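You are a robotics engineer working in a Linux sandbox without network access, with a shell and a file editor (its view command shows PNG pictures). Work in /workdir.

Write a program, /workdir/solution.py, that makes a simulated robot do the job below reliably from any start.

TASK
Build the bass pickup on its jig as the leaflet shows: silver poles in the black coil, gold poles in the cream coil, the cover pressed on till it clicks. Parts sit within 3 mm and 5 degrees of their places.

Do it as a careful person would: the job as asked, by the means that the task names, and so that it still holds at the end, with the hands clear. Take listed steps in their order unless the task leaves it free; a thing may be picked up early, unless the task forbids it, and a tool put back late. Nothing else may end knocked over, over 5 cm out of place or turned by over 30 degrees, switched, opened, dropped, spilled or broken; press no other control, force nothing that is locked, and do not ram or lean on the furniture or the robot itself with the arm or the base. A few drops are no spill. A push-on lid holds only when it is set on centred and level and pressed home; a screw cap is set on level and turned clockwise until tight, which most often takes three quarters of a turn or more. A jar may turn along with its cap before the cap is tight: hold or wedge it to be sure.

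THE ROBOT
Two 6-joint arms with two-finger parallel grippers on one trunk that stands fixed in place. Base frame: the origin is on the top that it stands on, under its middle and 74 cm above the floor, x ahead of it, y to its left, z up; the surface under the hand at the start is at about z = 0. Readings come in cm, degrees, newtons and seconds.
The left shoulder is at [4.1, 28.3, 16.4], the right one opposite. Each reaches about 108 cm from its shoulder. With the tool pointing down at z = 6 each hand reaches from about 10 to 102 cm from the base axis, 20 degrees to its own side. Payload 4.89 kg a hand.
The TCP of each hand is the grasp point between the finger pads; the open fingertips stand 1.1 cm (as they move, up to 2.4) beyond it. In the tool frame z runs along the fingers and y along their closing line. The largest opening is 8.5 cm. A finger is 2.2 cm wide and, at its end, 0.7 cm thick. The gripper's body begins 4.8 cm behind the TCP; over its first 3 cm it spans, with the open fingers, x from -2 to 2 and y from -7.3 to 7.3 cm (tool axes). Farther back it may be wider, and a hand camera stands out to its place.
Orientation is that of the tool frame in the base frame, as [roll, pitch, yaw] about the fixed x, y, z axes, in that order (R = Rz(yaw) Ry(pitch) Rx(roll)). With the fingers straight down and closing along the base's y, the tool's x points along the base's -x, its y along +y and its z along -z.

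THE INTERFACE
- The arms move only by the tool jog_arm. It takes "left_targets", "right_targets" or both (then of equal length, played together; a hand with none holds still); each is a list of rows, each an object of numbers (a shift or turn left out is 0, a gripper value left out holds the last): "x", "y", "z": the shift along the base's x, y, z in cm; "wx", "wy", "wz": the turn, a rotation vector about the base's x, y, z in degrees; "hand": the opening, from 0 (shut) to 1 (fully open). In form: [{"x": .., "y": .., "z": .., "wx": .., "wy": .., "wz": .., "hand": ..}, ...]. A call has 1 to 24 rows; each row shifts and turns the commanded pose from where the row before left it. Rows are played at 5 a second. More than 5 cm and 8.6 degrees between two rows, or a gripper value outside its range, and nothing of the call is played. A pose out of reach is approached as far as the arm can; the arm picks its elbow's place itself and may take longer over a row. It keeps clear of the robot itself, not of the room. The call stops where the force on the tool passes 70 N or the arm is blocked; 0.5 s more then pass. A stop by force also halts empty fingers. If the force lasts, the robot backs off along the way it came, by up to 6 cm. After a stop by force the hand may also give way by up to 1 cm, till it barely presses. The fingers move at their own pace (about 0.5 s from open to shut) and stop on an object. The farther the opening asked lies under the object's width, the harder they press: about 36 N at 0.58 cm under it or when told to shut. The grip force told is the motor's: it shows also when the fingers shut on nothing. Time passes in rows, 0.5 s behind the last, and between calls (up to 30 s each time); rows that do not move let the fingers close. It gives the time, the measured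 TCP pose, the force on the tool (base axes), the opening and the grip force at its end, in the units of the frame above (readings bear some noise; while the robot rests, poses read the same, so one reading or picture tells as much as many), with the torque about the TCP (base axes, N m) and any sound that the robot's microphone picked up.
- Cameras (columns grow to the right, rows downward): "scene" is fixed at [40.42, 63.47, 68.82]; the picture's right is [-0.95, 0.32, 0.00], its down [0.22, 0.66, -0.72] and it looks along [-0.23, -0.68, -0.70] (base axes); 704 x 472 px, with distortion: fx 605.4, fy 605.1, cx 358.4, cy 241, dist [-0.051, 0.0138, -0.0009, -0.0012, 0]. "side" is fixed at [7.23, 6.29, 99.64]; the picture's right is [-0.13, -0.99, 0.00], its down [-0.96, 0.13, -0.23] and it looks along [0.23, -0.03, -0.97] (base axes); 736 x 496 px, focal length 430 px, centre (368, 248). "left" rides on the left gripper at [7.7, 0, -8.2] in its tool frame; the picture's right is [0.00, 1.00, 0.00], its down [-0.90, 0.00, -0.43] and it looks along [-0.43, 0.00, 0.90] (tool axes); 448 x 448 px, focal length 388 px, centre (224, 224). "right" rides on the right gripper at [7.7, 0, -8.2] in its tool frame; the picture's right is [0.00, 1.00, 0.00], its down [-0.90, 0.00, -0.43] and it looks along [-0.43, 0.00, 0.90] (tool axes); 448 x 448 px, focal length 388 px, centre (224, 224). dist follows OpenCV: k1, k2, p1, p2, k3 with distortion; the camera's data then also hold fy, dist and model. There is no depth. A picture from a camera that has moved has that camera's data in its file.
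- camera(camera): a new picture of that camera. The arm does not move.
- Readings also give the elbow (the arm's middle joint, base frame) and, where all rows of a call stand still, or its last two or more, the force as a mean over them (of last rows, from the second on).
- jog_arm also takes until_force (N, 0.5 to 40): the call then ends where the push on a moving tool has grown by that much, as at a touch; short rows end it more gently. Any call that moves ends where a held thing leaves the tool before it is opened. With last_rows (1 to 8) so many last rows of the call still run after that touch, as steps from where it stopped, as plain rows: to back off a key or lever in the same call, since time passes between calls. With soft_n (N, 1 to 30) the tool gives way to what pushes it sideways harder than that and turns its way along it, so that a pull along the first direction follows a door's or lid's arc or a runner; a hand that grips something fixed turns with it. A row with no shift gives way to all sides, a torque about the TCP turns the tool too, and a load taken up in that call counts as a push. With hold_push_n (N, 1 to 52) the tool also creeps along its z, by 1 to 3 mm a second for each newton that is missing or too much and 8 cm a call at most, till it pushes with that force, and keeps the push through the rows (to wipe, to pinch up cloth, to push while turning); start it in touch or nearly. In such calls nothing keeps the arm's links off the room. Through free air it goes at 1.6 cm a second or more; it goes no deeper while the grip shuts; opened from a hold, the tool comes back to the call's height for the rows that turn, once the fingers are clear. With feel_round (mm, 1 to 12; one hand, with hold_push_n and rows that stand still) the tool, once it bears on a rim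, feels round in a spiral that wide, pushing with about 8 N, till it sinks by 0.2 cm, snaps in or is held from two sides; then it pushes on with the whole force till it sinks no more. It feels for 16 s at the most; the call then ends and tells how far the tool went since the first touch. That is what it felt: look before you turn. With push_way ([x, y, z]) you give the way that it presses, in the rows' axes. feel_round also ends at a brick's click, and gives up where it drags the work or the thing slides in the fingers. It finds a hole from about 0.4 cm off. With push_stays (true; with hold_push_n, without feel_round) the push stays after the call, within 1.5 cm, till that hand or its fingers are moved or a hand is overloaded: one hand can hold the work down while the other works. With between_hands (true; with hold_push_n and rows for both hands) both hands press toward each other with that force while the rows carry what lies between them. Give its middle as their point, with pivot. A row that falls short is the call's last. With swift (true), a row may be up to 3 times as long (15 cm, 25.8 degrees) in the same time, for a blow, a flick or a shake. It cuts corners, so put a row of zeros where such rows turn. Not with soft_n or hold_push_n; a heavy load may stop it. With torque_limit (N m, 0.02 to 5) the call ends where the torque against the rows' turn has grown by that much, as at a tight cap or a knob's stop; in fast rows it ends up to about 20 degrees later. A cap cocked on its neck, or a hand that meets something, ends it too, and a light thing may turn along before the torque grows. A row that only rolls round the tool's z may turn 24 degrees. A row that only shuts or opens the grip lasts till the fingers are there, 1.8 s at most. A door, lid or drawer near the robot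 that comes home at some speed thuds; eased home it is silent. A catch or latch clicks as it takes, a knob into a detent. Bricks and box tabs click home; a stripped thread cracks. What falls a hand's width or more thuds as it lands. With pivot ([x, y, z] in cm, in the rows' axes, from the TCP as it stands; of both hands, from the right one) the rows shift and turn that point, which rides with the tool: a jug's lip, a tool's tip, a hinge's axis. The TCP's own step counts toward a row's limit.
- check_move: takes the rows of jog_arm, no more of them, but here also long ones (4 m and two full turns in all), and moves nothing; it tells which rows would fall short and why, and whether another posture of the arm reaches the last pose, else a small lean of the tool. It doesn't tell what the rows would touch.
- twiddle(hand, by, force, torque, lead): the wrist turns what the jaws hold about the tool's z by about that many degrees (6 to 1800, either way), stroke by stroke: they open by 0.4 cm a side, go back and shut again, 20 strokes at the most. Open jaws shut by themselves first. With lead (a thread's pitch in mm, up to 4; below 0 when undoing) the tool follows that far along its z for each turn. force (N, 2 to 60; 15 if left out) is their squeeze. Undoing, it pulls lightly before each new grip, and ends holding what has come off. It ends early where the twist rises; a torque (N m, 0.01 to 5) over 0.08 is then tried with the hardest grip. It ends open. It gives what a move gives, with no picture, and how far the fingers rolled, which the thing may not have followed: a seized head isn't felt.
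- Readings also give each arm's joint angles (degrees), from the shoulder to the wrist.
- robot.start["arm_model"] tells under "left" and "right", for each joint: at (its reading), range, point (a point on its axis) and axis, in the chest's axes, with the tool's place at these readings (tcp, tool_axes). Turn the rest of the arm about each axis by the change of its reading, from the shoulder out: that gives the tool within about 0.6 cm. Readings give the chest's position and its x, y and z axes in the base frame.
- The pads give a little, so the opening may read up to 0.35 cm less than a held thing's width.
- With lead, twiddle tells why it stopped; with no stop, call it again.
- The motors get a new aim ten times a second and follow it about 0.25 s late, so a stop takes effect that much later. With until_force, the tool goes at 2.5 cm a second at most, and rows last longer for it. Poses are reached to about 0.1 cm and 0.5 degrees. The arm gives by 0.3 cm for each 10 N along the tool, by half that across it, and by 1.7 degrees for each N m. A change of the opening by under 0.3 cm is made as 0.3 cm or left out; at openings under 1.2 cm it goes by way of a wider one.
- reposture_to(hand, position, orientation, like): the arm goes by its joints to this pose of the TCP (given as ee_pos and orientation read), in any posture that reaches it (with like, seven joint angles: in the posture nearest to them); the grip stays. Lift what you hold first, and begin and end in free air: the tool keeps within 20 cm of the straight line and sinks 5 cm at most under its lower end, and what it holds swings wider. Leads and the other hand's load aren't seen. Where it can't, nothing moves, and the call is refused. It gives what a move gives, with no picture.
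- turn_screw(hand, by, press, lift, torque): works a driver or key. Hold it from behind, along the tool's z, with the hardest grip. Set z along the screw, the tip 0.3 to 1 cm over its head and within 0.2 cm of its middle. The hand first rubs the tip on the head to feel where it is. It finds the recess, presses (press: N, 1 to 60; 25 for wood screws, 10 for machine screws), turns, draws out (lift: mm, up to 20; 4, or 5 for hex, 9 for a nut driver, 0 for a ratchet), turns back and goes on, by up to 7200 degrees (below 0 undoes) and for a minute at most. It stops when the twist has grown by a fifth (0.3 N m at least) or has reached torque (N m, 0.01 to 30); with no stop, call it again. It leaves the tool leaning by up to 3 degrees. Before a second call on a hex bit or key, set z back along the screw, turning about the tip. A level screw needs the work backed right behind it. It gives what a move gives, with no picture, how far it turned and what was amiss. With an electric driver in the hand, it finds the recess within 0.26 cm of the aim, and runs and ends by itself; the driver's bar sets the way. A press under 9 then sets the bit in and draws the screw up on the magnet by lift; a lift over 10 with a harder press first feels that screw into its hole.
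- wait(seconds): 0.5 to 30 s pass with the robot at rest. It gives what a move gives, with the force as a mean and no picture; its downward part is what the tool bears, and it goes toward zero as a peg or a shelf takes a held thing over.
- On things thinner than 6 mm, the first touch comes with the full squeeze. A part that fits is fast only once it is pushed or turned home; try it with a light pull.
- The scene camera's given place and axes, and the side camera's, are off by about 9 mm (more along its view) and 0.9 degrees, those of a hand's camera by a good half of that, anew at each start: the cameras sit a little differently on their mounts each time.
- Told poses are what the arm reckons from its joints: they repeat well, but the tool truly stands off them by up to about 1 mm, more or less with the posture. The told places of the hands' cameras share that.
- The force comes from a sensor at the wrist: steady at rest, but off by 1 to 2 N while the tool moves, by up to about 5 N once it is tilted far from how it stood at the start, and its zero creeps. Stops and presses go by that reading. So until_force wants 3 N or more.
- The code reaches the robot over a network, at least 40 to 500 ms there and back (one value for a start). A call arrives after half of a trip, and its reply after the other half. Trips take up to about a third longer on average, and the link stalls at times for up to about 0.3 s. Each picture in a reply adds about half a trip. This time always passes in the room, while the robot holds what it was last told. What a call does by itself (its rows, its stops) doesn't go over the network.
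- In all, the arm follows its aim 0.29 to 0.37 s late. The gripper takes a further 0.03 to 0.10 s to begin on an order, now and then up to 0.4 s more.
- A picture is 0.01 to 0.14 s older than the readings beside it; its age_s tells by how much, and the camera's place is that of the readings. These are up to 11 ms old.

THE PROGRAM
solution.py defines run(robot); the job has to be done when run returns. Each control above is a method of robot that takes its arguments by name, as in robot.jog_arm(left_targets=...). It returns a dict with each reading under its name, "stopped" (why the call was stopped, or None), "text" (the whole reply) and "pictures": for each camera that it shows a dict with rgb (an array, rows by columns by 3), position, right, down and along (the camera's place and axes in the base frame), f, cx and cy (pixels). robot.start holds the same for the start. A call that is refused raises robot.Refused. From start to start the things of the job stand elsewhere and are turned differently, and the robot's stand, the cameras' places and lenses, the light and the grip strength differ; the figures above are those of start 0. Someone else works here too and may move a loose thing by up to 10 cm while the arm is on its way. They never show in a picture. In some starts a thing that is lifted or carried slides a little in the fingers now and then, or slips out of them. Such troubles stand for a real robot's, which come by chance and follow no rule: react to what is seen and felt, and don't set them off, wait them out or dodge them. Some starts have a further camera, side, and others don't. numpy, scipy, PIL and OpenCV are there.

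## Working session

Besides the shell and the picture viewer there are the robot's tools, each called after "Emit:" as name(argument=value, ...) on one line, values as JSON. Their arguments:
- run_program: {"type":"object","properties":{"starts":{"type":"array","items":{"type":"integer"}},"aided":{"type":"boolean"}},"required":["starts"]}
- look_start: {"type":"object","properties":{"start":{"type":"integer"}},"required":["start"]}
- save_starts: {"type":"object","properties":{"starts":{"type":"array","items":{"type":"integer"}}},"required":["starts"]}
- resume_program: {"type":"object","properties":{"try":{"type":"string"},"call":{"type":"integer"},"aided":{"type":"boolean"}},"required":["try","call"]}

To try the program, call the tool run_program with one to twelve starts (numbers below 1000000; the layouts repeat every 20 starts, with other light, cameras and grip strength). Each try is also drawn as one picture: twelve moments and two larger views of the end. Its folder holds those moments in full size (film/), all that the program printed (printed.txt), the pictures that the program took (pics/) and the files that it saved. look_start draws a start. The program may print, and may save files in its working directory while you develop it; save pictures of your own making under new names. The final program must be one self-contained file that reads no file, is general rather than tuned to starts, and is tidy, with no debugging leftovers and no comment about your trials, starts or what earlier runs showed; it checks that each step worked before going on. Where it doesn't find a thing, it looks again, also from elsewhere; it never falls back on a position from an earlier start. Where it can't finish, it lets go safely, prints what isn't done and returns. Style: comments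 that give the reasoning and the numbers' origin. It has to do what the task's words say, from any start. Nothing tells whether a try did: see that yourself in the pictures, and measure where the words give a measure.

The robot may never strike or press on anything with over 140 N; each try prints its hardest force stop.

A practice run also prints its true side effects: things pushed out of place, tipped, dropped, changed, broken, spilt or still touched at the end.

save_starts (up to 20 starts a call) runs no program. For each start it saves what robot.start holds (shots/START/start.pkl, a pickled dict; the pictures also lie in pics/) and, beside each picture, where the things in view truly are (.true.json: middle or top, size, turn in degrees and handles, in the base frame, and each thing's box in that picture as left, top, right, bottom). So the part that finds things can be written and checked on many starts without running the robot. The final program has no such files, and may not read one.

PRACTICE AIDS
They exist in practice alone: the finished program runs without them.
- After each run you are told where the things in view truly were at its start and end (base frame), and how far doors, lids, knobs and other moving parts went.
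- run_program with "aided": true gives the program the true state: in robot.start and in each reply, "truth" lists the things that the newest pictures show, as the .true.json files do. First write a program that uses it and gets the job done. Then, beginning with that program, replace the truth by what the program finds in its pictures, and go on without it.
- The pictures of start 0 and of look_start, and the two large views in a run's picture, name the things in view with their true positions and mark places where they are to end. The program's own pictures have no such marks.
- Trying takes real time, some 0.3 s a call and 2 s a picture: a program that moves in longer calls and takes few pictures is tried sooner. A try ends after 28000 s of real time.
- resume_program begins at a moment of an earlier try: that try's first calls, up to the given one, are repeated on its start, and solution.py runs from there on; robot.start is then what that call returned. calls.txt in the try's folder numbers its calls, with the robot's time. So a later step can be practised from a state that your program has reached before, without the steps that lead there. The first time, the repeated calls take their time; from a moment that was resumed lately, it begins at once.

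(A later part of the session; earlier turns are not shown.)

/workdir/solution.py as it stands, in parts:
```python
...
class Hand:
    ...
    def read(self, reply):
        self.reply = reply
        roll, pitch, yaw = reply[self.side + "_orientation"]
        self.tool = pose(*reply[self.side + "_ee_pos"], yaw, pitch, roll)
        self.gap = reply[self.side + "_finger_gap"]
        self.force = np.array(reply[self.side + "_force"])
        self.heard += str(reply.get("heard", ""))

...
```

View /workdir/dev/mag033.png

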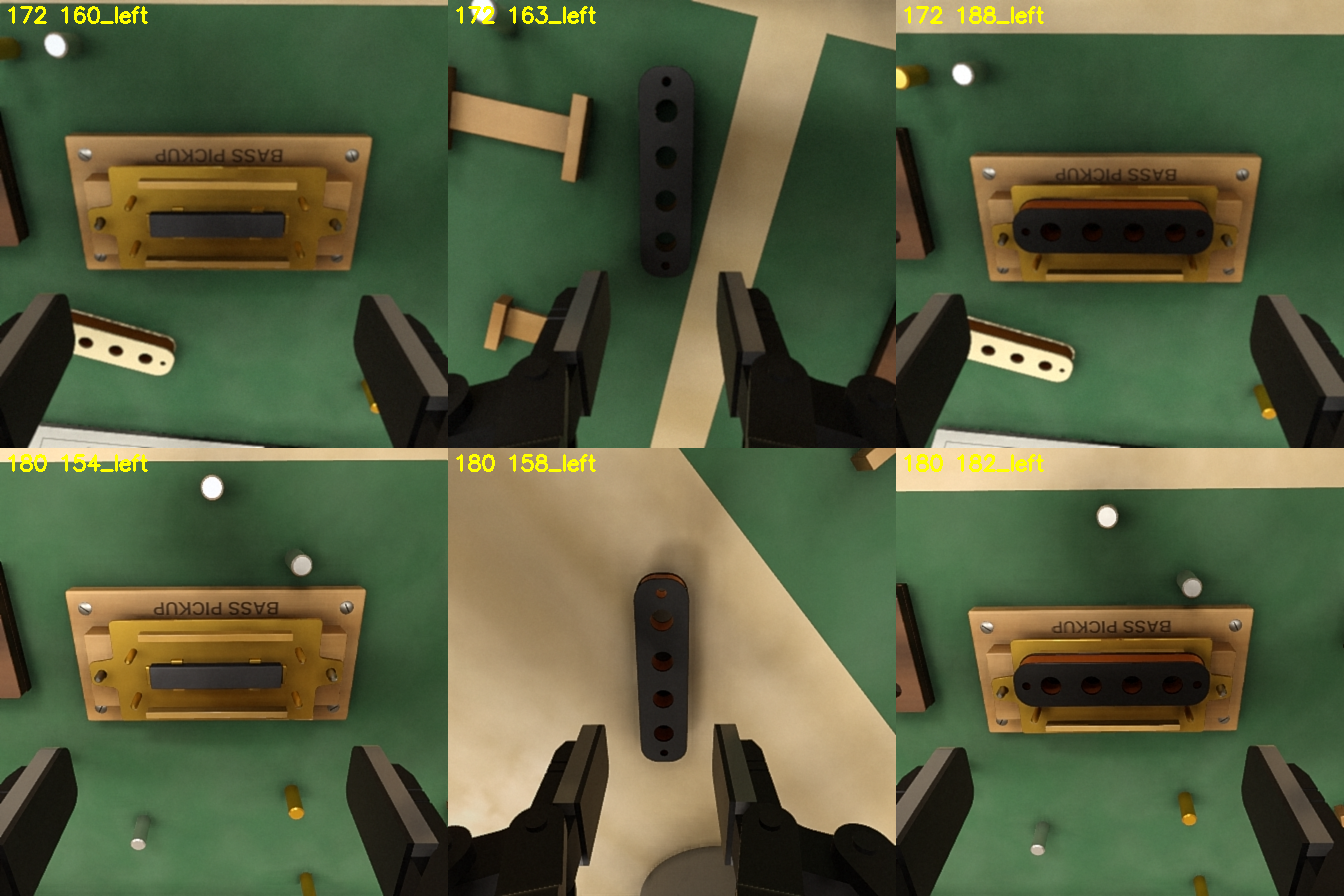

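```bash
cd /workdir && for s in 174 175; do echo $s; ls runs/033_start$s/pics/*.png | xargs -n1 basename | sed 's/.png//' | tr '\n' ' '; echo; done; sed -n 1200,1770p solution.py | cut -c1-130 | head -c 27000
```

```text
174
000_left 000_right 000_scene 000_side 001_left 002_right 013_left 017_left 020_left 024_left 028_left 032_left 036_left 039_left 043_left 047_left 054_right 058_right 062_right 065_right 069_right 073_right 077_right 080_right 084_right 088_right 096_left 101_left 108_left 118_left 122_left 125_left 129_left 132_left 136_left 140_left 147_left 157_left 161_left 164_left 169_left 175_left 179_left 182_left 185_left 190_left 196_left 206_left 210_left 213_left 217_left 224_left 233_left 237_left 240_left 246_right 250_right 256_right 266_right 269_right 274_right 280_right 290_right 293_right 297_right 304_right 313_right 316_right 321_right 327_right 336_right 342_left 346_left 352_left 362_left 367_right 371_right 378_right 387_right 393_left 397_left 403_left 413_left 418_right 422_right 428_right 438_right 441_right 445_right 451_right 464_right 467_right 
175
000_left 000_right 000_scene 000_side 001_left 002_right 013_left 017_left 020_left 024_left 028_left 032_left 036_left 039_left 043_left 047_left 054_right 058_right 062_right 065_right 069_right 073_right 077_right 080_right 084_right 088_right 096_left 101_left 108_left 118_left 122_left 126_left 129_left 132_left 136_left 141_left 148_left 158_left 161_left 165_left 176_left 179_left 182_left 187_left 191_left 198_left 208_left 211_left 214_left 219_left 225_left 235_left 238_left 244_right 248_right 254_right 264_right 267_right 272_right 278_right 288_right 298_left 303_left 309_left 319_left 324_right 328_right 335_right 344_right 347_right 352_right 358_right 368_right 371_right 375_right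 381_right 391_right 394_right 398_right 405_right 414_right 419_left 423_left 430_left 439_left 444_right 449_right 455_right 468_right 471_right 
        for thing in found:
            for before in old:
                if before.shape is thing.shape and before.lying == thing.lying and apart(before.pose, thing.pose) < 0.5:
                    thing.tries, thing.seen_close = before.tries, before.seen_close
                    thing.name = before.name if before.seen_close else thing.name
            if thing.shape is MAGNET:  # it hides its rest, which is only inferred from its height
                self.loose = [other for other in self.loose
                              if not (other.shape is MAGNET_REST and other.covers(thing.pose, 0))]
                if thing.pose[2, 3] == REST_TOP:
                    self.loose.append(Thing("magnet rest", MAGNET_REST, raised(thing.pose, -REST_TOP)))
        self.loose += found

    def survey(self, missed, shift):
        views = [view for hand in self.hands for view in self.wide_views(hand, shift) + self.rear_view(hand, shift)]
        self.loose = [thing for thing in self.loose if thing.shape is not PLATE_REST]  # it may have been misjudged
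        self.take_stock(views, self.area, missed)

    def look_round(self, T, missed=None):
        """Takes stock within 14 cm of this place, from three sides: further than a thing gets moved."""
        views = []
        for hand in self.working, self.other(self.working):
            places = [viewpoint([*T[:2, 3], 0], 30, yaw * hand.outward, lean)
                      for lean in (-12, 5) for yaw in (80, -20, -110, -170)]
            views += self.views_from(hand, filter(hand.suits, places), 3 - len(views))
            if len(views) >= 2:
                return self.take_stock(views, around(T, 14), missed)



# ---------------------------------------------------------------- picking up and putting down

LIFT = 6.0                # parts are lifted this far: the finished pickup is 4.75 cm tall
SPARE, TIGHT = 1.2, 0.55  # the fingers open this much wider than the part, with room and without
POLE_TIP = 1.45           # the fingertips' height on a pole: a third of it is between the pads

# A way to take a thing: how unwelcome it is, the tool's pose in the thing's frame, the width that is
# gripped, and where the part goes next: to its "seat", the "other hand", or a better place on the "bench".
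Grip = collections.namedtuple("Grip", "cost pose width goal")


def grip_at(tip, yaw, lean, width):
    """The tool's pose that has the middle of the fingertips at this point."""
    return backed_off(tool_pose(tip, yaw, lean), tip_reach(width))


def upright_grips(step):
    """Off-centre, leaning and high grips cost more; the worst only serve to get a part out of a tight spot."""
    if step.shape is POLE:
        return [Grip(0.012 * abs(lean), grip_at([0, 0, step.tip], yaw, lean, step.width), step.width,
                     "seat" if abs(lean) < 30 else "bench")
                for yaw in range(0, 360, 15) for lean in (0, 12, -12, 24, -24, 34, -34)]
    grips = []
    for yaw, x, lean, rise in itertools.product((0, 180), range(-3, 4), (0, 10, -10, 20, -20, 32, -32, -45), (0, 0.6)):
        # Leaning lowers a corner of the 2.2 cm wide fingertip. That corner then does the gripping, so it is put
        # at the tip's height, and must lie on the part's side: the shortest, the magnet's, ends at 3.2 cm.
        corner = carry(pose(yaw=yaw, pitch=-lean), [-1.1 * np.sign(lean), 0, 0])
        if step.tip + rise < step.top - 0.25 and abs(x + corner[0]) < 3.1:
            tool = grip_at([x, 0, step.tip + rise - corner[2]], yaw, lean, step.width)
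            # In the magnet's seat, its stops leave the fingers only the middle.
            direct = abs(x) <= (0 if step.shape is MAGNET else 2) and abs(lean) <= 20
            cost = 0.1 * abs(x) + 0.03 * abs(lean) + rise + (not direct)
            grips.append(Grip(cost, tool, step.width, "seat" if direct else "bench"))
            if step.shape is PLATE and x == 0:  # where it lies against something, by the one rail that is free
                grips += [Grip(cost + 2, pose(y=RAIL_Y * s) @ tool, RAIL_WIDTH, "bench") for s in SIGNS]
    return grips


def overturned_grips(thing):
    """A part on its back is taken near an end with the hand leaning outward, so that it can be turned end over end."""
    _, width, height = thing.shape.size
    return [Grip(2 * (abs(lean) < 45), pose(z=height / 2, yaw=yaw, roll=180)
                 @ grip_at([-2.5 * np.sign(lean), 0, 1.2 - height / 2], 0, lean, width), width, "bench")
            for yaw in (0, 180) for lean in (45, -45, 15, -15)]


def on_edge_grips(thing):
    """A part on its side is taken by the upper 1.2 cm of its faces, or as much of them as there is."""
    length, width, height = thing.shape.size
    side = np.sign(thing.pose[2, 1])
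    lie = pose(z=height / 2, roll=-90 * side)  # in the part's middle, with z up and x along it
    tip = max(width / 2 - 1.2, -0.2)
    grips = [Grip(0.1 * abs(x) + 0.03 * abs(lean), lie @ grip_at([x, 0, tip], yaw, lean, height), height, "bench")
             for yaw in (0, 180) for x in range(-3, 4) for lean in (0, 15, -15)]
    if thing.shape is MAGNET:  # it can be taken by its ends, and then no finger is in the way of its falling flat
        grips.append(Grip(-1, lie @ grip_at([0, 0, 0.1], 90 * side, 0, length), length, "bench"))
    return grips


def lying_pole_grips():
    """A lying pole is taken with a corner of the pads.

    Square across and just short of its middle, that leaves an end free for the other hand. One that has
    rolled against something is first fetched from there at any angle.
    """
    length = POLE.size[2]
    lie, grips = pose(z=length / 2, roll=-90), []
    for yaw, corner, lean in itertools.product(range(0, 360, 5), SIGNS, (0, 15, 30)):
        sine, cosine = abs(pose(yaw=yaw)[[1, 0], 0])
        width, square = POLE_WIDTH * cosine + length * sine, yaw % 180 == 0 and corner > 0 and lean < 30
        tool = grip_at([-0.1 if square else 0.3 * corner, 0, -0.3], 0, -lean * corner, width) @ pose(x=1.1 * corner)
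        grips.append(Grip(0.01 * lean + (0 if square else 1.5 + sine * cosine / 2),
                          lie @ pose(yaw=90 + yaw) @ tool, width, "other hand" if square else "bench"))
    return grips


def grips_for(step, thing):
    if not thing.lying:
        return upright_grips(step)
    if thing.shape is POLE:
        return lying_pole_grips()
    return overturned_grips(thing) if tilt_of(thing.pose) > 135 else on_edge_grips(thing)


def room_for(bench, tool, points, thing):
    """How far the points stay from other things, here and on the way in along the fingers and out upward."""
    swept = np.vstack([carry(T, points) for T in (tool, backed_off(tool, 3), backed_off(tool, LIFT), raised(tool, 3))])
    # The tall things are known less exactly.
    return min(distance_to(swept, bench.solids(tool, thing)), distance_to(swept, bench.tall_solids) - 0.5)


def plan_grip(bench, thing, grips):
    """The hand, the grip, the opening to come with and the path to over the thing; or None."""
    options, middle = {hand: [] for hand in bench.hands}, thing.outside.mean(0, keepdims=True)
    for grip in grips:
        tool = thing.pose @ grip.pose
        hands = [hand for hand in bench.hands if hand.suits(tool)]
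        if not hands or clearance(carry(tool, hand_skin(grip.width)), bench.solids(tool, thing)) < 0:
            continue
        if hidden(middle, carry(tool, CAMERA_AT), bench.tall_solids):
            continue
        for spare in SPARE, TIGHT:
            room = room_for(bench, tool, hand_skin(grip.width + spare), thing)
            if room > 0:
                cost = grip.cost + (SPARE - spare) / 2 - min(room, 0.6)
                cost += sum(abs(tool - T).max() < 0.4 for T in bench.failed_grips)
                for hand in hands:
                    # The far arm has to reach round the mast and the near arm's base.
                    bias = abs(hand.twist(tool)) / 1500 - 0.006 * hand.outward * tool[1, 3]
                    options[hand].append((cost + bias, grip, grip.width + spare))
                break
    for choices in options.values():
        choices.sort(key=lambda option: option[0])
    for hand in sorted(filter(options.get, options), key=lambda hand: options[hand][0][0]):
        bench.make_way(hand, thing.pose)
        for _, grip, gap in options[hand][:40]:
            tool = thing.pose @ grip.pose
            path = bench.route(hand, backed_off(tool, LIFT), tool)
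            if path:
                return hand, grip, gap, path
    return None


def see_close(bench, hand, thing, enough):
    """Measures a loose thing from just above, and returns the picture."""
    view, solids = hand.look(), bench.solids(thing.pose, thing) + bench.tall_solids
    if thing.lying and thing.shape is POLE:
        bars = find_bars([view], around(thing.middle, 2.5), thing.pose[2, 3] - POLE_WIDTH / 2)
        T, quality = (bars[0].pose, 1) if bars else (thing.pose, 0)
        T = T if T[:3, 2] @ thing.pose[:3, 2] > 0 else T @ about_middle(POLE, pose(pitch=180))
    else:
        T, _ = (fit_askew(thing.shape, thing.pose, thing.views + [view], solids) if thing.views
                else fit_close(thing.shape, thing.pose, [view], FLAT, solids))
        quality = agreement_close(thing.shape, T, view, solids)
    if quality < enough:
        raise Setback(f"the {thing.name} isn't where it was")
    thing.pose = T
    return view


def pick_up(bench, wanted, thing, hand, grip, gap, path):
    """Lifts the thing. False where, from close by, it isn't the wanted part or needs another plan."""
    planned = thing.pose
    hand.move(*path, gap=gap)
    bench.failed_grips.append(planned @ grip.pose)  # until it has worked
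    view = see_close(bench, hand, thing, 0.7)
    if not thing.lying:
        name = name_by_colour(thing.shape, thing.pose, [view])
        if not name:
            raise Setback(f"what looked like the {wanted} is something else")
        thing.name, thing.seen_close = name, True
    if not thing.lying and thing.name != wanted or apart(thing.pose, planned) > 0.8:
        bench.failed_grips.pop()
        return False
    tool = thing.pose @ grip.pose
    if not hand.can_follow([backed_off(tool, 2.5), tool]):
        return False
    hand.move(backed_off(tool, 2.5))
    if hand.probe(2.5 * tool[:3, 2]):
        if np.linalg.norm((tool - hand.tool)[:3, 3]) > BEAR:
            raise Setback(f"the fingers touched something beside the {thing.name}")
        hand.move(tool)  # they only graze what it lies on
    if not thing.lying:  # it may have been moved while the fingers came down
        planned = thing.pose
        see_close(bench, hand, thing, 0.45)
        if apart(thing.pose, planned) > 0.5:
            raise Setback(f"the {thing.name} has moved")
    hand.set_gap(0)
    # The pads give by up to 0.35 cm, and a pole that is taken at an angle may turn square between them.
    if not (POLE_WIDTH if thing.shape is POLE else grip.width) - 0.4 < hand.gap < grip.width + 0.3:
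        raise Setback(f"the fingers missed the {thing.name}")
    # The jaws centre and square the part; they leave its place along and up the pads as it was.
    held, middle = inv(grip.pose), [0, 0, thing.shape.size[2] / 2]
    shift = carry(inv(hand.tool) @ thing.pose, middle) - carry(held, middle)
    hand.thing, hand.held = thing, shifted(held, shift * [1, 0, 1])
    bench.loose.remove(thing)
    bench.failed_grips.pop()
    hand.move(raised(tool, 1.0), raised(tool, LIFT), step=1.5)
    return True


def slide_clear(bench, thing, grips):
    """Slides a part that the fingers can't get round into the open, under their shut tips. False if it can't."""
    solids = bench.solids(thing.pose, thing) + [other.solid for other in bench.tall + bench.arm_bases]
    least = min(distance_to(thing.outside, solids), 0.4) - 0.15  # it may slide along what it lies against
    plain, ways = sorted(grips, key=lambda grip: grip.cost)[:2], []
    for yaw in range(0, 360, 15):
        for shift in carry(pose(yaw=yaw), grid(np.arange(0.6, 9.1, 0.6), [0], 0)):
            if distance_to(thing.outside + shift, solids) < least:
                break
            # Room for a plain grip counts most; then coming nearer to the jig, where both hands reach well.
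            T = shifted(thing.pose, shift)
            room = max(room_for(bench, T @ grip.pose, hand_skin(grip.width + TIGHT), thing) for grip in plain)
            ways.append((min(room, 1.5) - 0.05 * apart(T, bench.jig.pose), shift))
    top = np.r_[thing.middle[:2, 3], carry(thing.pose, corners_of(thing.shape.boxes[0]))[:, 2].max()]
    tools = [grip_at(top, yaw, lean, 0) for lean in (0, 20, -20, 40, -40) for yaw in range(0, 360, 30)]
    for _, shift in sorted(ways, key=lambda way: -way[0])[:3]:
        roomy = [tool for tool in tools
                 if all(room_for(bench, shifted(tool, k * shift), hand_skin(0), thing) > 0 for k in (0, 0.5, 1))]
        for hand in sorted(bench.hands, key=lambda hand: -hand.outward * top[1]):
            for tool in [tool for tool in roomy if hand.suits(tool) and hand.suits(shifted(tool, shift))][:20]:
                bench.make_way(hand, tool)
                path = bench.route(hand, backed_off(tool, LIFT), raised(tool, 1.5), tool, shifted(tool, shift))
                if path:
                    hand.move(*path, raised(tool, 1.5), gap=0)
                    hand.lower(tool[2, 3] - 1.0)
                    hand.probe(shift, force=25)  # well over the friction of a part that is pressed with 8 N
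                    thing.pose = shifted(thing.pose, shift)
                    hand.move(raised(hand.aim, 2), step=1.0)
                    return True
    return False


def hand_over(bench, giver):
    """Passes a pole that was picked up lying to the other hand, which takes it by its free end."""
    taker, pole = bench.other(giver), giver.thing
    if giver.held[0, 2] > 0:  # its two ends are alike, so the free one can be called its top
        giver.held = giver.held @ pose(z=pole.shape.size[2], roll=180)
    # The hands meet in a V over the middle of the bench, each with its camera on the outside.
    give = tool_pose([32, 0, 12], -90 * giver.outward, 45)
    outside = giver.held[2, :2]
    grip = grip_at([0, 0, POLE_TIP], np.degrees(np.arctan2(-outside[1], -outside[0])), 0, POLE_WIDTH)
    take = give @ giver.held @ grip
    for hand, goal in (giver, give), (taker, backed_off(take, 5)):
        if hand.swing:
            hand.swing_to(AHEAD)
        path = bench.route(hand, goal)
        if not path:
            raise Setback("the hands can't meet")
        hand.move(*path, gap=POLE_WIDTH + SPARE if hand is taker else None)
    taker.move(backed_off(take, 2))
    taker.probe(2 * take[:3, 2])
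    taker.set_gap(0)
    if abs(taker.gap - POLE_WIDTH) > 0.3:
        taker.let_go(SPARE)
        raise Setback("the other hand missed the pole")
    taker.thing, taker.held = pole, inv(taker.tool) @ giver.tool @ giver.held
    giver.let_go(SPARE)
    return taker


def put_down(bench, hand):
    """Sets what the hand holds on a free spot nearby, if it can upright or so nearly that it rights itself."""
    part, upright = hand.thing.shape.skin, inv(hand.held)
    axis = np.cross(upright[:3, 2], -UP)
    lean = 180 - tilt_of(upright)
    # The hand can lean by 50 degrees, and by 70 where it holds a part on end. A pole must stand; the others fall
    # on their faces from 45 degrees, and on end from 68. Failing that, the part is laid down as it was taken,
    # where there is more room to take it again.
    tilts = [0, lean] if lean < 50 else [90] if hand.thing.shape is POLE else [45, 90] if lean < 115 else [68, 180]
    # The station's mat reaches 28 cm to either side of the jig, and the parts are up to 13 cm long.
    spots = grid(range(18, 42, 3), bench.jig.pose[1, 3] + np.arange(-21, 22, 3), 0)
    spots = sorted(spots, key=lambda spot: np.linalg.norm(spot[:2] - hand.tool[:2, 3]))
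    for tilt, room in itertools.product(tilts, (2.0, 1.0, 0.3)):
        turn = nudge(np.r_[0, 0, 0, np.radians(tilt) * axis / (np.linalg.norm(axis) + 1e-9)])
        turned, foot = turn @ upright, part[carry(turn, part)[:, 2].argmin()]
        points = np.vstack([hand_skin(round(hand.gap + SPARE, 1)), hand.outside])
        lowest = carry(turned, points)[:, 2].min()
        if carry(turn, foot)[2] - lowest > 0.8 and tilt < tilts[-1]:
            continue  # the hand would touch down long before the part
        if tilt < 90:  # it needs room to fall into, too
            points = np.vstack([points, carry(inv(turned), part - foot + carry(turn, foot))])
        first = yaw_of(hand.tool @ FINGERS_DOWN) - yaw_of(turned @ FINGERS_DOWN)
        tools = (pose(*spot - lowest * UP, first + yaw) @ turned
                 for spot in spots for yaw in (0, 60, -60, 120, -120, 180))
        roomy = (tool for tool in tools if hand.suits(tool) and room_for(bench, tool, points, hand.thing) > room)
        for tool in itertools.islice(roomy, 25):
            bench.make_way(hand, tool)
            path = bench.route(hand, raised(tool, 1.2), tool, backed_off(tool, 6))
            if path:
                hand.move(*path)
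                hand.probe(-1.4 * UP)
                return hand.let_go(SPARE)
    raise Unfinished(f"there is no room to put the {hand.thing.name} down")


def get_clear(bench, hand):
    """After a setback: empties the hand and lifts it off the work."""
    if hand.thing:
        hand.move(raised(hand.aim, 3), step=1.0)
        put_down(bench, hand)
    elif carry(hand.tool, hand.outside)[:, 2].min() < LIFT:
        hand.let_go(0.5)


# ---------------------------------------------------------------- the job

# One step of the leaflet.
#   base, seat:      the index of the built thing that takes the part, and the part's place on that
#   width, tip, top: the part is gripped across this width, with the fingertips this high on a side that ends at top
#   mouth, floor:    how far over the seat the part can first catch on something, and the fingers
#   slack:           a part that bears on something within this of its depth is in, one that is higher has caught
Step = collections.namedtuple("Step", "name shape base seat width tip top mouth floor slack")

STEPS = [
    # The plate is too thin to pinch off the bench, so it is taken by its two rails.
    Step("plate", PLATE, 0, pose(z=JIG_TOP), 4.5, 0.28, RAIL_TOP, JIG_PIN_TOP - JIG_TOP, 0, 0.3),
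    # The magnet is so low that the pads need all of its side. It lies between stops that are 0.24 cm high.
    Step("magnet", MAGNET, 1, pose(z=PLATE_TOP), 1.2, 0.05, 0.6, 0.24, 0, 0.13),
    Step("black coil", COIL, 1, pose(y=ROW_Y, z=RAIL_TOP), 2.3, 0.15, 1.3, PLATE_PIN_TOP - RAIL_TOP, 0, 0.3),
    # No finger fits between the coils: the second is held by its top, started on its pins and let go.
    Step("cream coil", COIL, 1, pose(y=-ROW_Y, z=RAIL_TOP), 2.3, 0.9, 1.3, 1.3, 1.3, 0.15),
    # A pole stands on the plate, 1.9 cm under the coil's top, where the fingers must stop.
    *(Step(name, POLE, base, pose(x=x, z=PLATE_TOP - RAIL_TOP), POLE_WIDTH, POLE_TIP, 2.2, 1.9, 1.9, 0.3)
      for name, base in (("silver pole", 3), ("gold pole", 4)) for x in HOLES_X),
    # The cover first bears on its catches, 0.17 cm over home.
    Step("cover", COVER, 1, pose(z=PLATE_TOP), 5.38, 1.0, 2.15, 2.2, 0, 0.4),
]

BUILT = np.array([0.3, 0.3, 0.002, 1e-4, 1e-4, 0.02])  # leeway of a part that sits in its seat


def choose(bench, step):
    """The loose thing to try next. From afar a pole's colour can deceive, so any pole may be worth a close look."""
    for shift in 0.0, 4.0, None:
        things = [thing for thing in bench.loose if thing.tries < 5
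                  and (thing.name == step.name or thing.shape is step.shape is POLE and not thing.seen_close)]
        if things:
            # One that has fallen onto the work goes first: it is in the others' way.
            return min(things, key=lambda thing: (thing.tries // 2, thing.name != step.name,
                                                  not bench.on_the_work(thing), thing.lying, -thing.quality))
        if shift is not None:
            bench.survey(step, shift)
    raise Unfinished(f"no {step.name} was found that can be taken")


def see_held(hand, view):
    """Measures how the part sits in the fingers.

    One picture tells little about depth, so the part is taken to be as deep in the fingers as before,
    unless the picture agrees clearly better with its having slid down and swung between the pads.
    """
    thing, guess = hand.thing, hand.tool @ hand.held
    # Only the larger parts have enough edges to tell a shift along the pads from one in depth.
    along = 0.03 if thing.shape in (POLE, MAGNET) else 0.3
    T, quality = fit_close(thing.shape, guess, [view], np.array([along, 0.3, 0.01, 0.03, 0.005, 0.03]), reach=4)
    # The holes behind a pole look too much like its rims to tell a slide by. The dark magnet's long sides
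    # are vague, so it counts as unmoved while its ends, which lie across the picture, are in place.
    _, normal, _, found = find_edges(view, thing.shape, T, (), 2)
    ends = abs(normal[:, 1]) > 0.8
    if thing.shape is not POLE and not (thing.shape is MAGNET and found[ends].sum() > 0.8 * ends.sum()):
        pads = hand.tool @ pose(z=1.5)
        fits = [fit(thing.shape, raised(pads @ pose(pitch=swing) @ inv(pads) @ guess, -drop), [view],
                    np.array([along, 0.3, 1.0, 0.03, 0.2, 0.03]), reach=6)
                for drop in (0, 0.3, 0.6, 0.9) for swing in (0, 8, -8, 16, -16)]
        slid, slid_quality = max(fits, key=lambda result: result[1])
        change = abs(step_of(inv(guess) @ slid))
        if slid_quality > quality + 0.1 and (change[:3].max() > 0.2 or change[4] > np.radians(4)):
            T = slid
    if agreement_close(thing.shape, T, view) < 0.4:
        raise Setback(f"the {thing.name} has shifted in the fingers")
    thing.pose, hand.held = T, inv(hand.tool) @ T


def see_seat(bench, step, view, thing):
    """The seat's pose in this picture: the jig is measured first, then the part that bears the seat."""
    jig, quality = fit(JIG, bench.jig.pose, [view], JIG_LEEWAY,
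                       [other.solid for other in bench.built[1:] + [thing]], reach=6)
    if quality > 0.6:
        shift = jig @ inv(bench.jig.pose)
        for other in bench.built:
            other.pose = shift @ other.pose
    base = bench.built[step.base]
    if step.base:
        solids = [other.solid for other in bench.built[1:] + [thing] if other is not base]
        T, quality = fit(base.shape, base.pose, [view], BUILT, solids, reach=4)
        if quality > 0.6:
            base.pose = T
    return base.pose @ step.seat


def line_up(bench, step, hand, turn, hover):
    """Lines the part up over its seat by sight. Returns the tool's pose with the part home."""
    for _ in range(3):
        view = hand.look()
        see_held(hand, view)
        seat = see_seat(bench, step, view, hand.thing) @ turn
        home = seat @ inv(hand.held)
        error = step_of(inv(seat) @ hand.thing.pose)
        # Part and seat are seen in one picture, so an error as small as this can be made up blind.
        if np.linalg.norm(error[:2]) < 0.25 and np.linalg.norm(error[3:]) < 0.03:
            break
        hand.move(raised(home, hover))
    return home


def press_to_click(hand, most):
    """Pushes down, 7 N harder each time, until the cover clicks or the push has grown by `most`."""
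    unloaded = hand.force[2]
    for _ in range(6):
        if "snap" in hand.heard or hand.force[2] - unloaded > most:
            break
        hand.move(raised(hand.aim, -0.2))


def set_in(bench, step, hand):
    """Carries the part over its seat, lines it up there and sets it in by touch."""
    seat, hover = bench.built[step.base].pose @ step.seat, step.mouth + 0.7
    # Every part fits either way round; a pole's frame is turned so that the fingers close across the coil.
    if step.shape is POLE:
        hand.held = hand.held @ pose(yaw=yaw_of(inv(hand.held) @ FINGERS_DOWN))
    for turn in sorted((pose(), pose(yaw=180)), key=lambda T: abs(hand.twist(seat @ T @ inv(hand.held)))):
        tool = raised(seat @ turn @ inv(hand.held), hover)
        bench.make_way(hand, tool)
        path = bench.route(hand, raised(tool, max(0, LIFT - seat[2, 3] - hover)), tool)
        if path:
            break
    else:
        raise Setback(f"the {step.name} can't be brought to the jig in this grip")
    hand.move(*path)
    if hand.probe((tool - hand.aim)[:3, 3]):
        raise Setback(f"something is in the {step.name}'s way")
    hand.heard = ""
    for _ in range(2):
        home = line_up(bench, step, hand, turn, hover)
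        fingertips = carry(inv(hand.held), np.vstack([corners_of(pad) for pad in finger_boxes(step.width)[:2]]))
        depth = home[2, 3] + max(0, step.floor - fingertips[:, 2].min())
        hand.move(raised(home, hover))
        hand.lower(depth - 0.5)
        if hand.tool[2, 3] > depth + step.slack:
            hand.feel()
            hand.lower(depth - 0.5)
        if hand.tool[2, 3] < depth + step.slack:
            if step.shape is COVER:
                press_to_click(hand, 20)  # harder, and it slides in the fingers
            hand.ease()
            return hand.let_go(TIGHT)
        hand.move(raised(hand.aim, home[2, 3] + hover - hand.tool[2, 3]), raised(home, hover), step=1.0)
    raise Setback(f"the {step.name} doesn't go in")


def bear_on(bench, hand, shape, seat):
    """Bears with the shut fingertips on the middle of a part in its seat. Returns how high over home it is."""
    tools = [seat @ grip_at([0, 0, shape.size[2]], yaw, 0, 0) for yaw in (0, 180)]
    tool = min(tools, key=lambda tool: abs(hand.twist(tool)))
    path = bench.route(hand, raised(tool, 1.5), tool)
    if not path:
        raise Setback("the fingertips can't get to the seat")
    hand.move(*path, gap=0)
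    hand.lower(tool[2, 3] - 0.8)
    return hand.tool[2, 3] - tool[2, 3]


def is_seated(bench, step, hand, thing):
    """Whether the part that has left the hand sits in its seat."""
    hand.set_gap(FULL_GAP)
    views = [hand.look()]
    thing.pose = bench.built[step.base].pose @ step.seat
    thing.pose = seat = see_seat(bench, step, views[0], thing)
    solids = [other.solid for other in bench.built]
    if step.shape is POLE:
        leeway = np.array([0.02, 0.02, 1.0, 1e-4, 1e-4, 1e-4])  # the hole leaves it only its height to differ in
    else:
        leeway = FREE
        views += bench.views_from(hand, [viewpoint(seat[:3, 3], 19, yaw * hand.outward, 0) for yaw in (0, 30, -30)], 1)
    T, quality = fit_close(step.shape, seat, views, leeway, solids)
    corners = corners_of(step.shape.boxes[0])
    off = carry(T, corners) - carry(seat, corners)
    aside, rise = abs(off[:, :2]).max(), off[:, 2].max()
    there = quality > 0.6 and aside < 0.3 and name_by_colour(step.shape, T, views, solids)
    if step.shape is COVER:
        if "snap" not in hand.heard and there and rise < 
```

```bash
cd /workdir && python - <<'EOF'
import cv2, numpy as np
rows=[]
for s,ns in {'174':['164_left','169_left','175_left','185_left'],'175':['165_left','176_left','179_left','187_left']}.items():
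    t=[]
    for n in ns:
        im=cv2.resize(cv2.imread(f'runs/033_start{s}/pics/{n}.png'),(336,336),interpolation=cv2.INTER_AREA); cv2.putText(im,s+' '+n,(5,22),0,0.7,(0,255,255),2); t.append(im)
    rows.append(np.hstack(t))
cv2.imwrite('dev/set033.png',np.vstack(rows))
EOF
sed -n '/if step.shape is COVER:$/,$p' solution.py | tail -95; cat dev/final.sh dev/build.sh; grep -n -B3 -A3 "^# ------------------------" solution.py | cut -c1-90
```

```text
    """Whether the part that has left the hand sits in its seat."""
    hand.set_gap(FULL_GAP)
    views = [hand.look()]
    thing.pose = bench.built[step.base].pose @ step.seat
    thing.pose = seat = see_seat(bench, step, views[0], thing)
    solids = [other.solid for other in bench.built]
    if step.shape is POLE:
        leeway = np.array([0.02, 0.02, 1.0, 1e-4, 1e-4, 1e-4])  # the hole leaves it only its height to differ in
    else:
        leeway = FREE
        views += bench.views_from(hand, [viewpoint(seat[:3, 3], 19, yaw * hand.outward, 0) for yaw in (0, 30, -30)], 1)
    T, quality = fit_close(step.shape, seat, views, leeway, solids)
    corners = corners_of(step.shape.boxes[0])
    off = carry(T, corners) - carry(seat, corners)
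    aside, rise = abs(off[:, :2]).max(), off[:, 2].max()
    there = quality > 0.6 and aside < 0.3 and name_by_colour(step.shape, T, views, solids)
    if step.shape is COVER:
        if "snap" not in hand.heard and there and rise < 0.6:
            bear_on(bench, hand, COVER, seat)
            press_to_click(hand, 32)  # 40 N in all; a push fit takes up to 30
            hand.move(raised(hand.aim, 5))
        return "snap" in hand.heard
    if step.shape is POLE:
        # The rim of an empty hole fits the model too, but 0.2 cm lower. In doubt, touch has to tell.
        if quality > 0.7 and abs(rise) < 0.1:
            return True
        height = bear_on(bench, hand, POLE, seat)
        hand.move(raised(hand.aim, 5))
        return -0.24 < height < 0.16  # the coil's top is 0.3 cm lower, and all touches read about 0.06 low
    thing.pose, _ = fit(step.shape, seat, views[:1], BUILT, solids, reach=4)
    return there and rise < 0.18  # the fit errs by up to 0.1, and the lowest thing to catch on is a magnet's stop


def attempt(bench, step, thing):
    """Tries to bring the thing to its seat, or to where it is easier to take. False if it was left alone."""
    grips = grips_for(step, thing)
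    plan = plan_grip(bench, thing, grips)
    thing.tries += 1 if plan else 2
    if not plan:
        return thing.shape is not POLE and slide_clear(bench, thing, grips)  # a pole would fall or roll
    if not pick_up(bench, step.name, thing, *plan):
        return False
    hand, grip = plan[:2]
    if grip.goal == "seat":
        set_in(bench, step, hand)
    else:
        put_down(bench, hand_over(bench, hand) if grip.goal == "other hand" else hand)
    return True


def went_in(bench, step, thing):
    """Sees what came of an attempt: whether the part sits in its seat, or else where it is now."""
    for hand in bench.hands:
        get_clear(bench, hand)
    near_seat = thing not in bench.loose and apart(thing.pose, bench.built[step.base].pose @ step.seat) < 3
    if near_seat and is_seated(bench, step, bench.working, thing):
        return True
    bench.look_round(thing.pose, step)
    return False


def do_step(bench, step):
    thing = None
    for _ in range(24):
        try:
            if thing and went_in(bench, step, thing):
                return bench.built.append(thing)
            thing = None
            thing = choose(bench, step)
            if not attempt(bench, step, thing):
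                thing = None
        except Setback as setback:
            print(f"Setback: {setback}.")
    raise Unfinished(f"the {step.name} couldn't be put in place")


def run(robot):
    bench = Bench(robot)
    try:
        bench.get_ready()
        plates = [thing.pose for thing in bench.loose if thing.shape is PLATE]
        for step in STEPS:
            do_step(bench, step)
            if plates:
                bench.look_round(plates.pop())  # the plate may have hidden other things
        print("The pickup is built and its cover has clicked.")
    except (Unfinished, Setback, robot.Refused) as reason:
        undone = dict.fromkeys(step.name for step in STEPS[max(len(bench.built) - 1, 0):])
        print(f"Stopped: {reason}. Not done: {', '.join(undone)}.")
    for hand in bench.hands:
        try:
            get_clear(bench, hand)
            bench.park(hand)
        except (Unfinished, Setback, robot.Refused) as reason:
            print(f"The {hand.side} hand isn't clear: {reason}.")
#!/bin/bash
# the final file: the source without its note(...) lines
cd /workdir; cat src/*.py | grep -v '^ *note(' > solution.py; python3 -m py_compile solution.py; grep -n "note" solution.py; awk 'length>120{print FILENAME": "FNR": "length}' solution.py; python3 -m pyflakes solution.py 2>/dev/null; wc -l solution.py
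#!/bin/bash
cd /workdir; cat src/*.py "$@" > solution.py; cat src/*.py > dev/sol.py; python3 -m py_compile solution.py
17-SIGNS = (1, -1)
18-
19-
20:# ---------------------------------------------------------------- poses
21-
22-def pose(x=0.0, y=0.0, z=0.0, yaw=0.0, pitch=0.0, roll=0.0):
23-    T = np.eye(4)
--
71-    return np.linalg.norm(A[:2, 3] - B[:2, 3])
72-
73-
74:# ---------------------------------------------------------------- the things' shapes
75-# An edge is sampled as rows of 12 numbers: a point, the edge's direction there, and th
76-# of the two faces that meet in it. It can be seen where one of these faces looks at th
77-
--
282-    return least
283-
284-
285:# ---------------------------------------------------------------- pictures and model 
286-
287-class Lens:
288-    """One hand camera: its told place on the tool, how far it truly sits off that, an
--
464-    return np.median(colours, axis=0) if len(colours) else np.full(3, np.nan)
465-
466-
467:# ---------------------------------------------------------------- searching the bench
468-
469-CELL = 0.1  # cm per pixel of a map; about what a survey picture resolves
470-
--
800-    thing = Thing(name, shape, T, quality)
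801-    thing.views = showing(views, T)
802-    return [thing]
803:# ---------------------------------------------------------------- the arms
804-
805-class Unfinished(Exception):
806-    """The job can't go on; the text says why."""
--
1026-        return View(self.robot.camera(camera=self.side)["pictures"][self.side], self.
1027-
1028-
1029:# ---------------------------------------------------------------- what is on the ben
1030-
1031-
1032-class Bench:
--
1226-
1227-
1228-
1229:# ---------------------------------------------------------------- picking up and put
1230-
1231-LIFT = 6.0                # parts are lifted this far: the finished pickup is 4.75 cm
1232-SPARE, TIGHT = 1.2, 0.55  # the fingers open this much wider than the part, with room
--
1511-        hand.let_go(0.5)
1512-
1513-
1514:# ---------------------------------------------------------------- the job
1515-
1516-# One step of the leaflet.
1517-#   base, seat:      the index of the built thing that takes the part, and the part's
```

View /workdir/dev/set033.png

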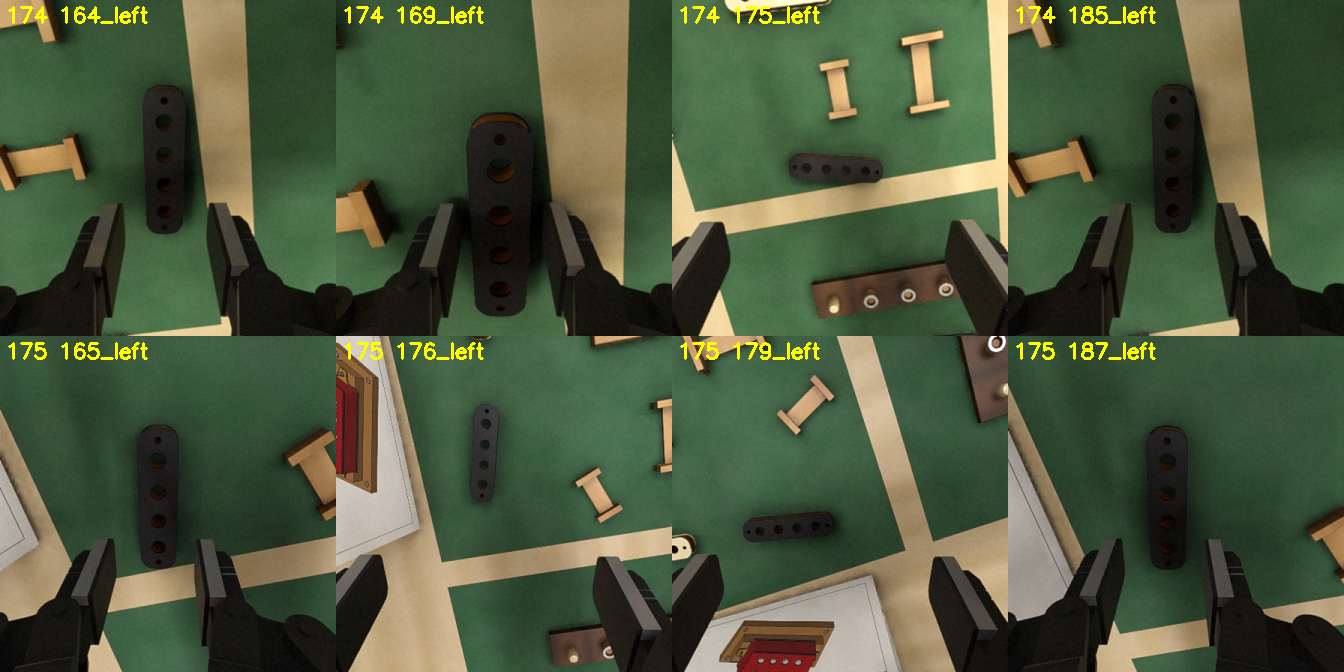

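```bash
cd /workdir && cp solution.py dev/solution_033.py && python - <<'EOF'
import re, ast
s = open('solution.py').read()
t = re.sub(r'\n+(# -{60,} [^\n]*\n)', r'\n\n\n\1', s)
t = re.sub(r'(\n# -{60,} [^\n]*\n)\n\n+', r'\1\n', t)
assert ast.dump(ast.parse(s)) == ast.dump(ast.parse(t))
open('solution.py', 'w').write(t)
EOF
diff dev/solution_033.py solution.py; cp solution.py dev/solution_final.py
```

```text
802a803,804
> 
> 
1031d1032
< 
1226d1226
< 
```

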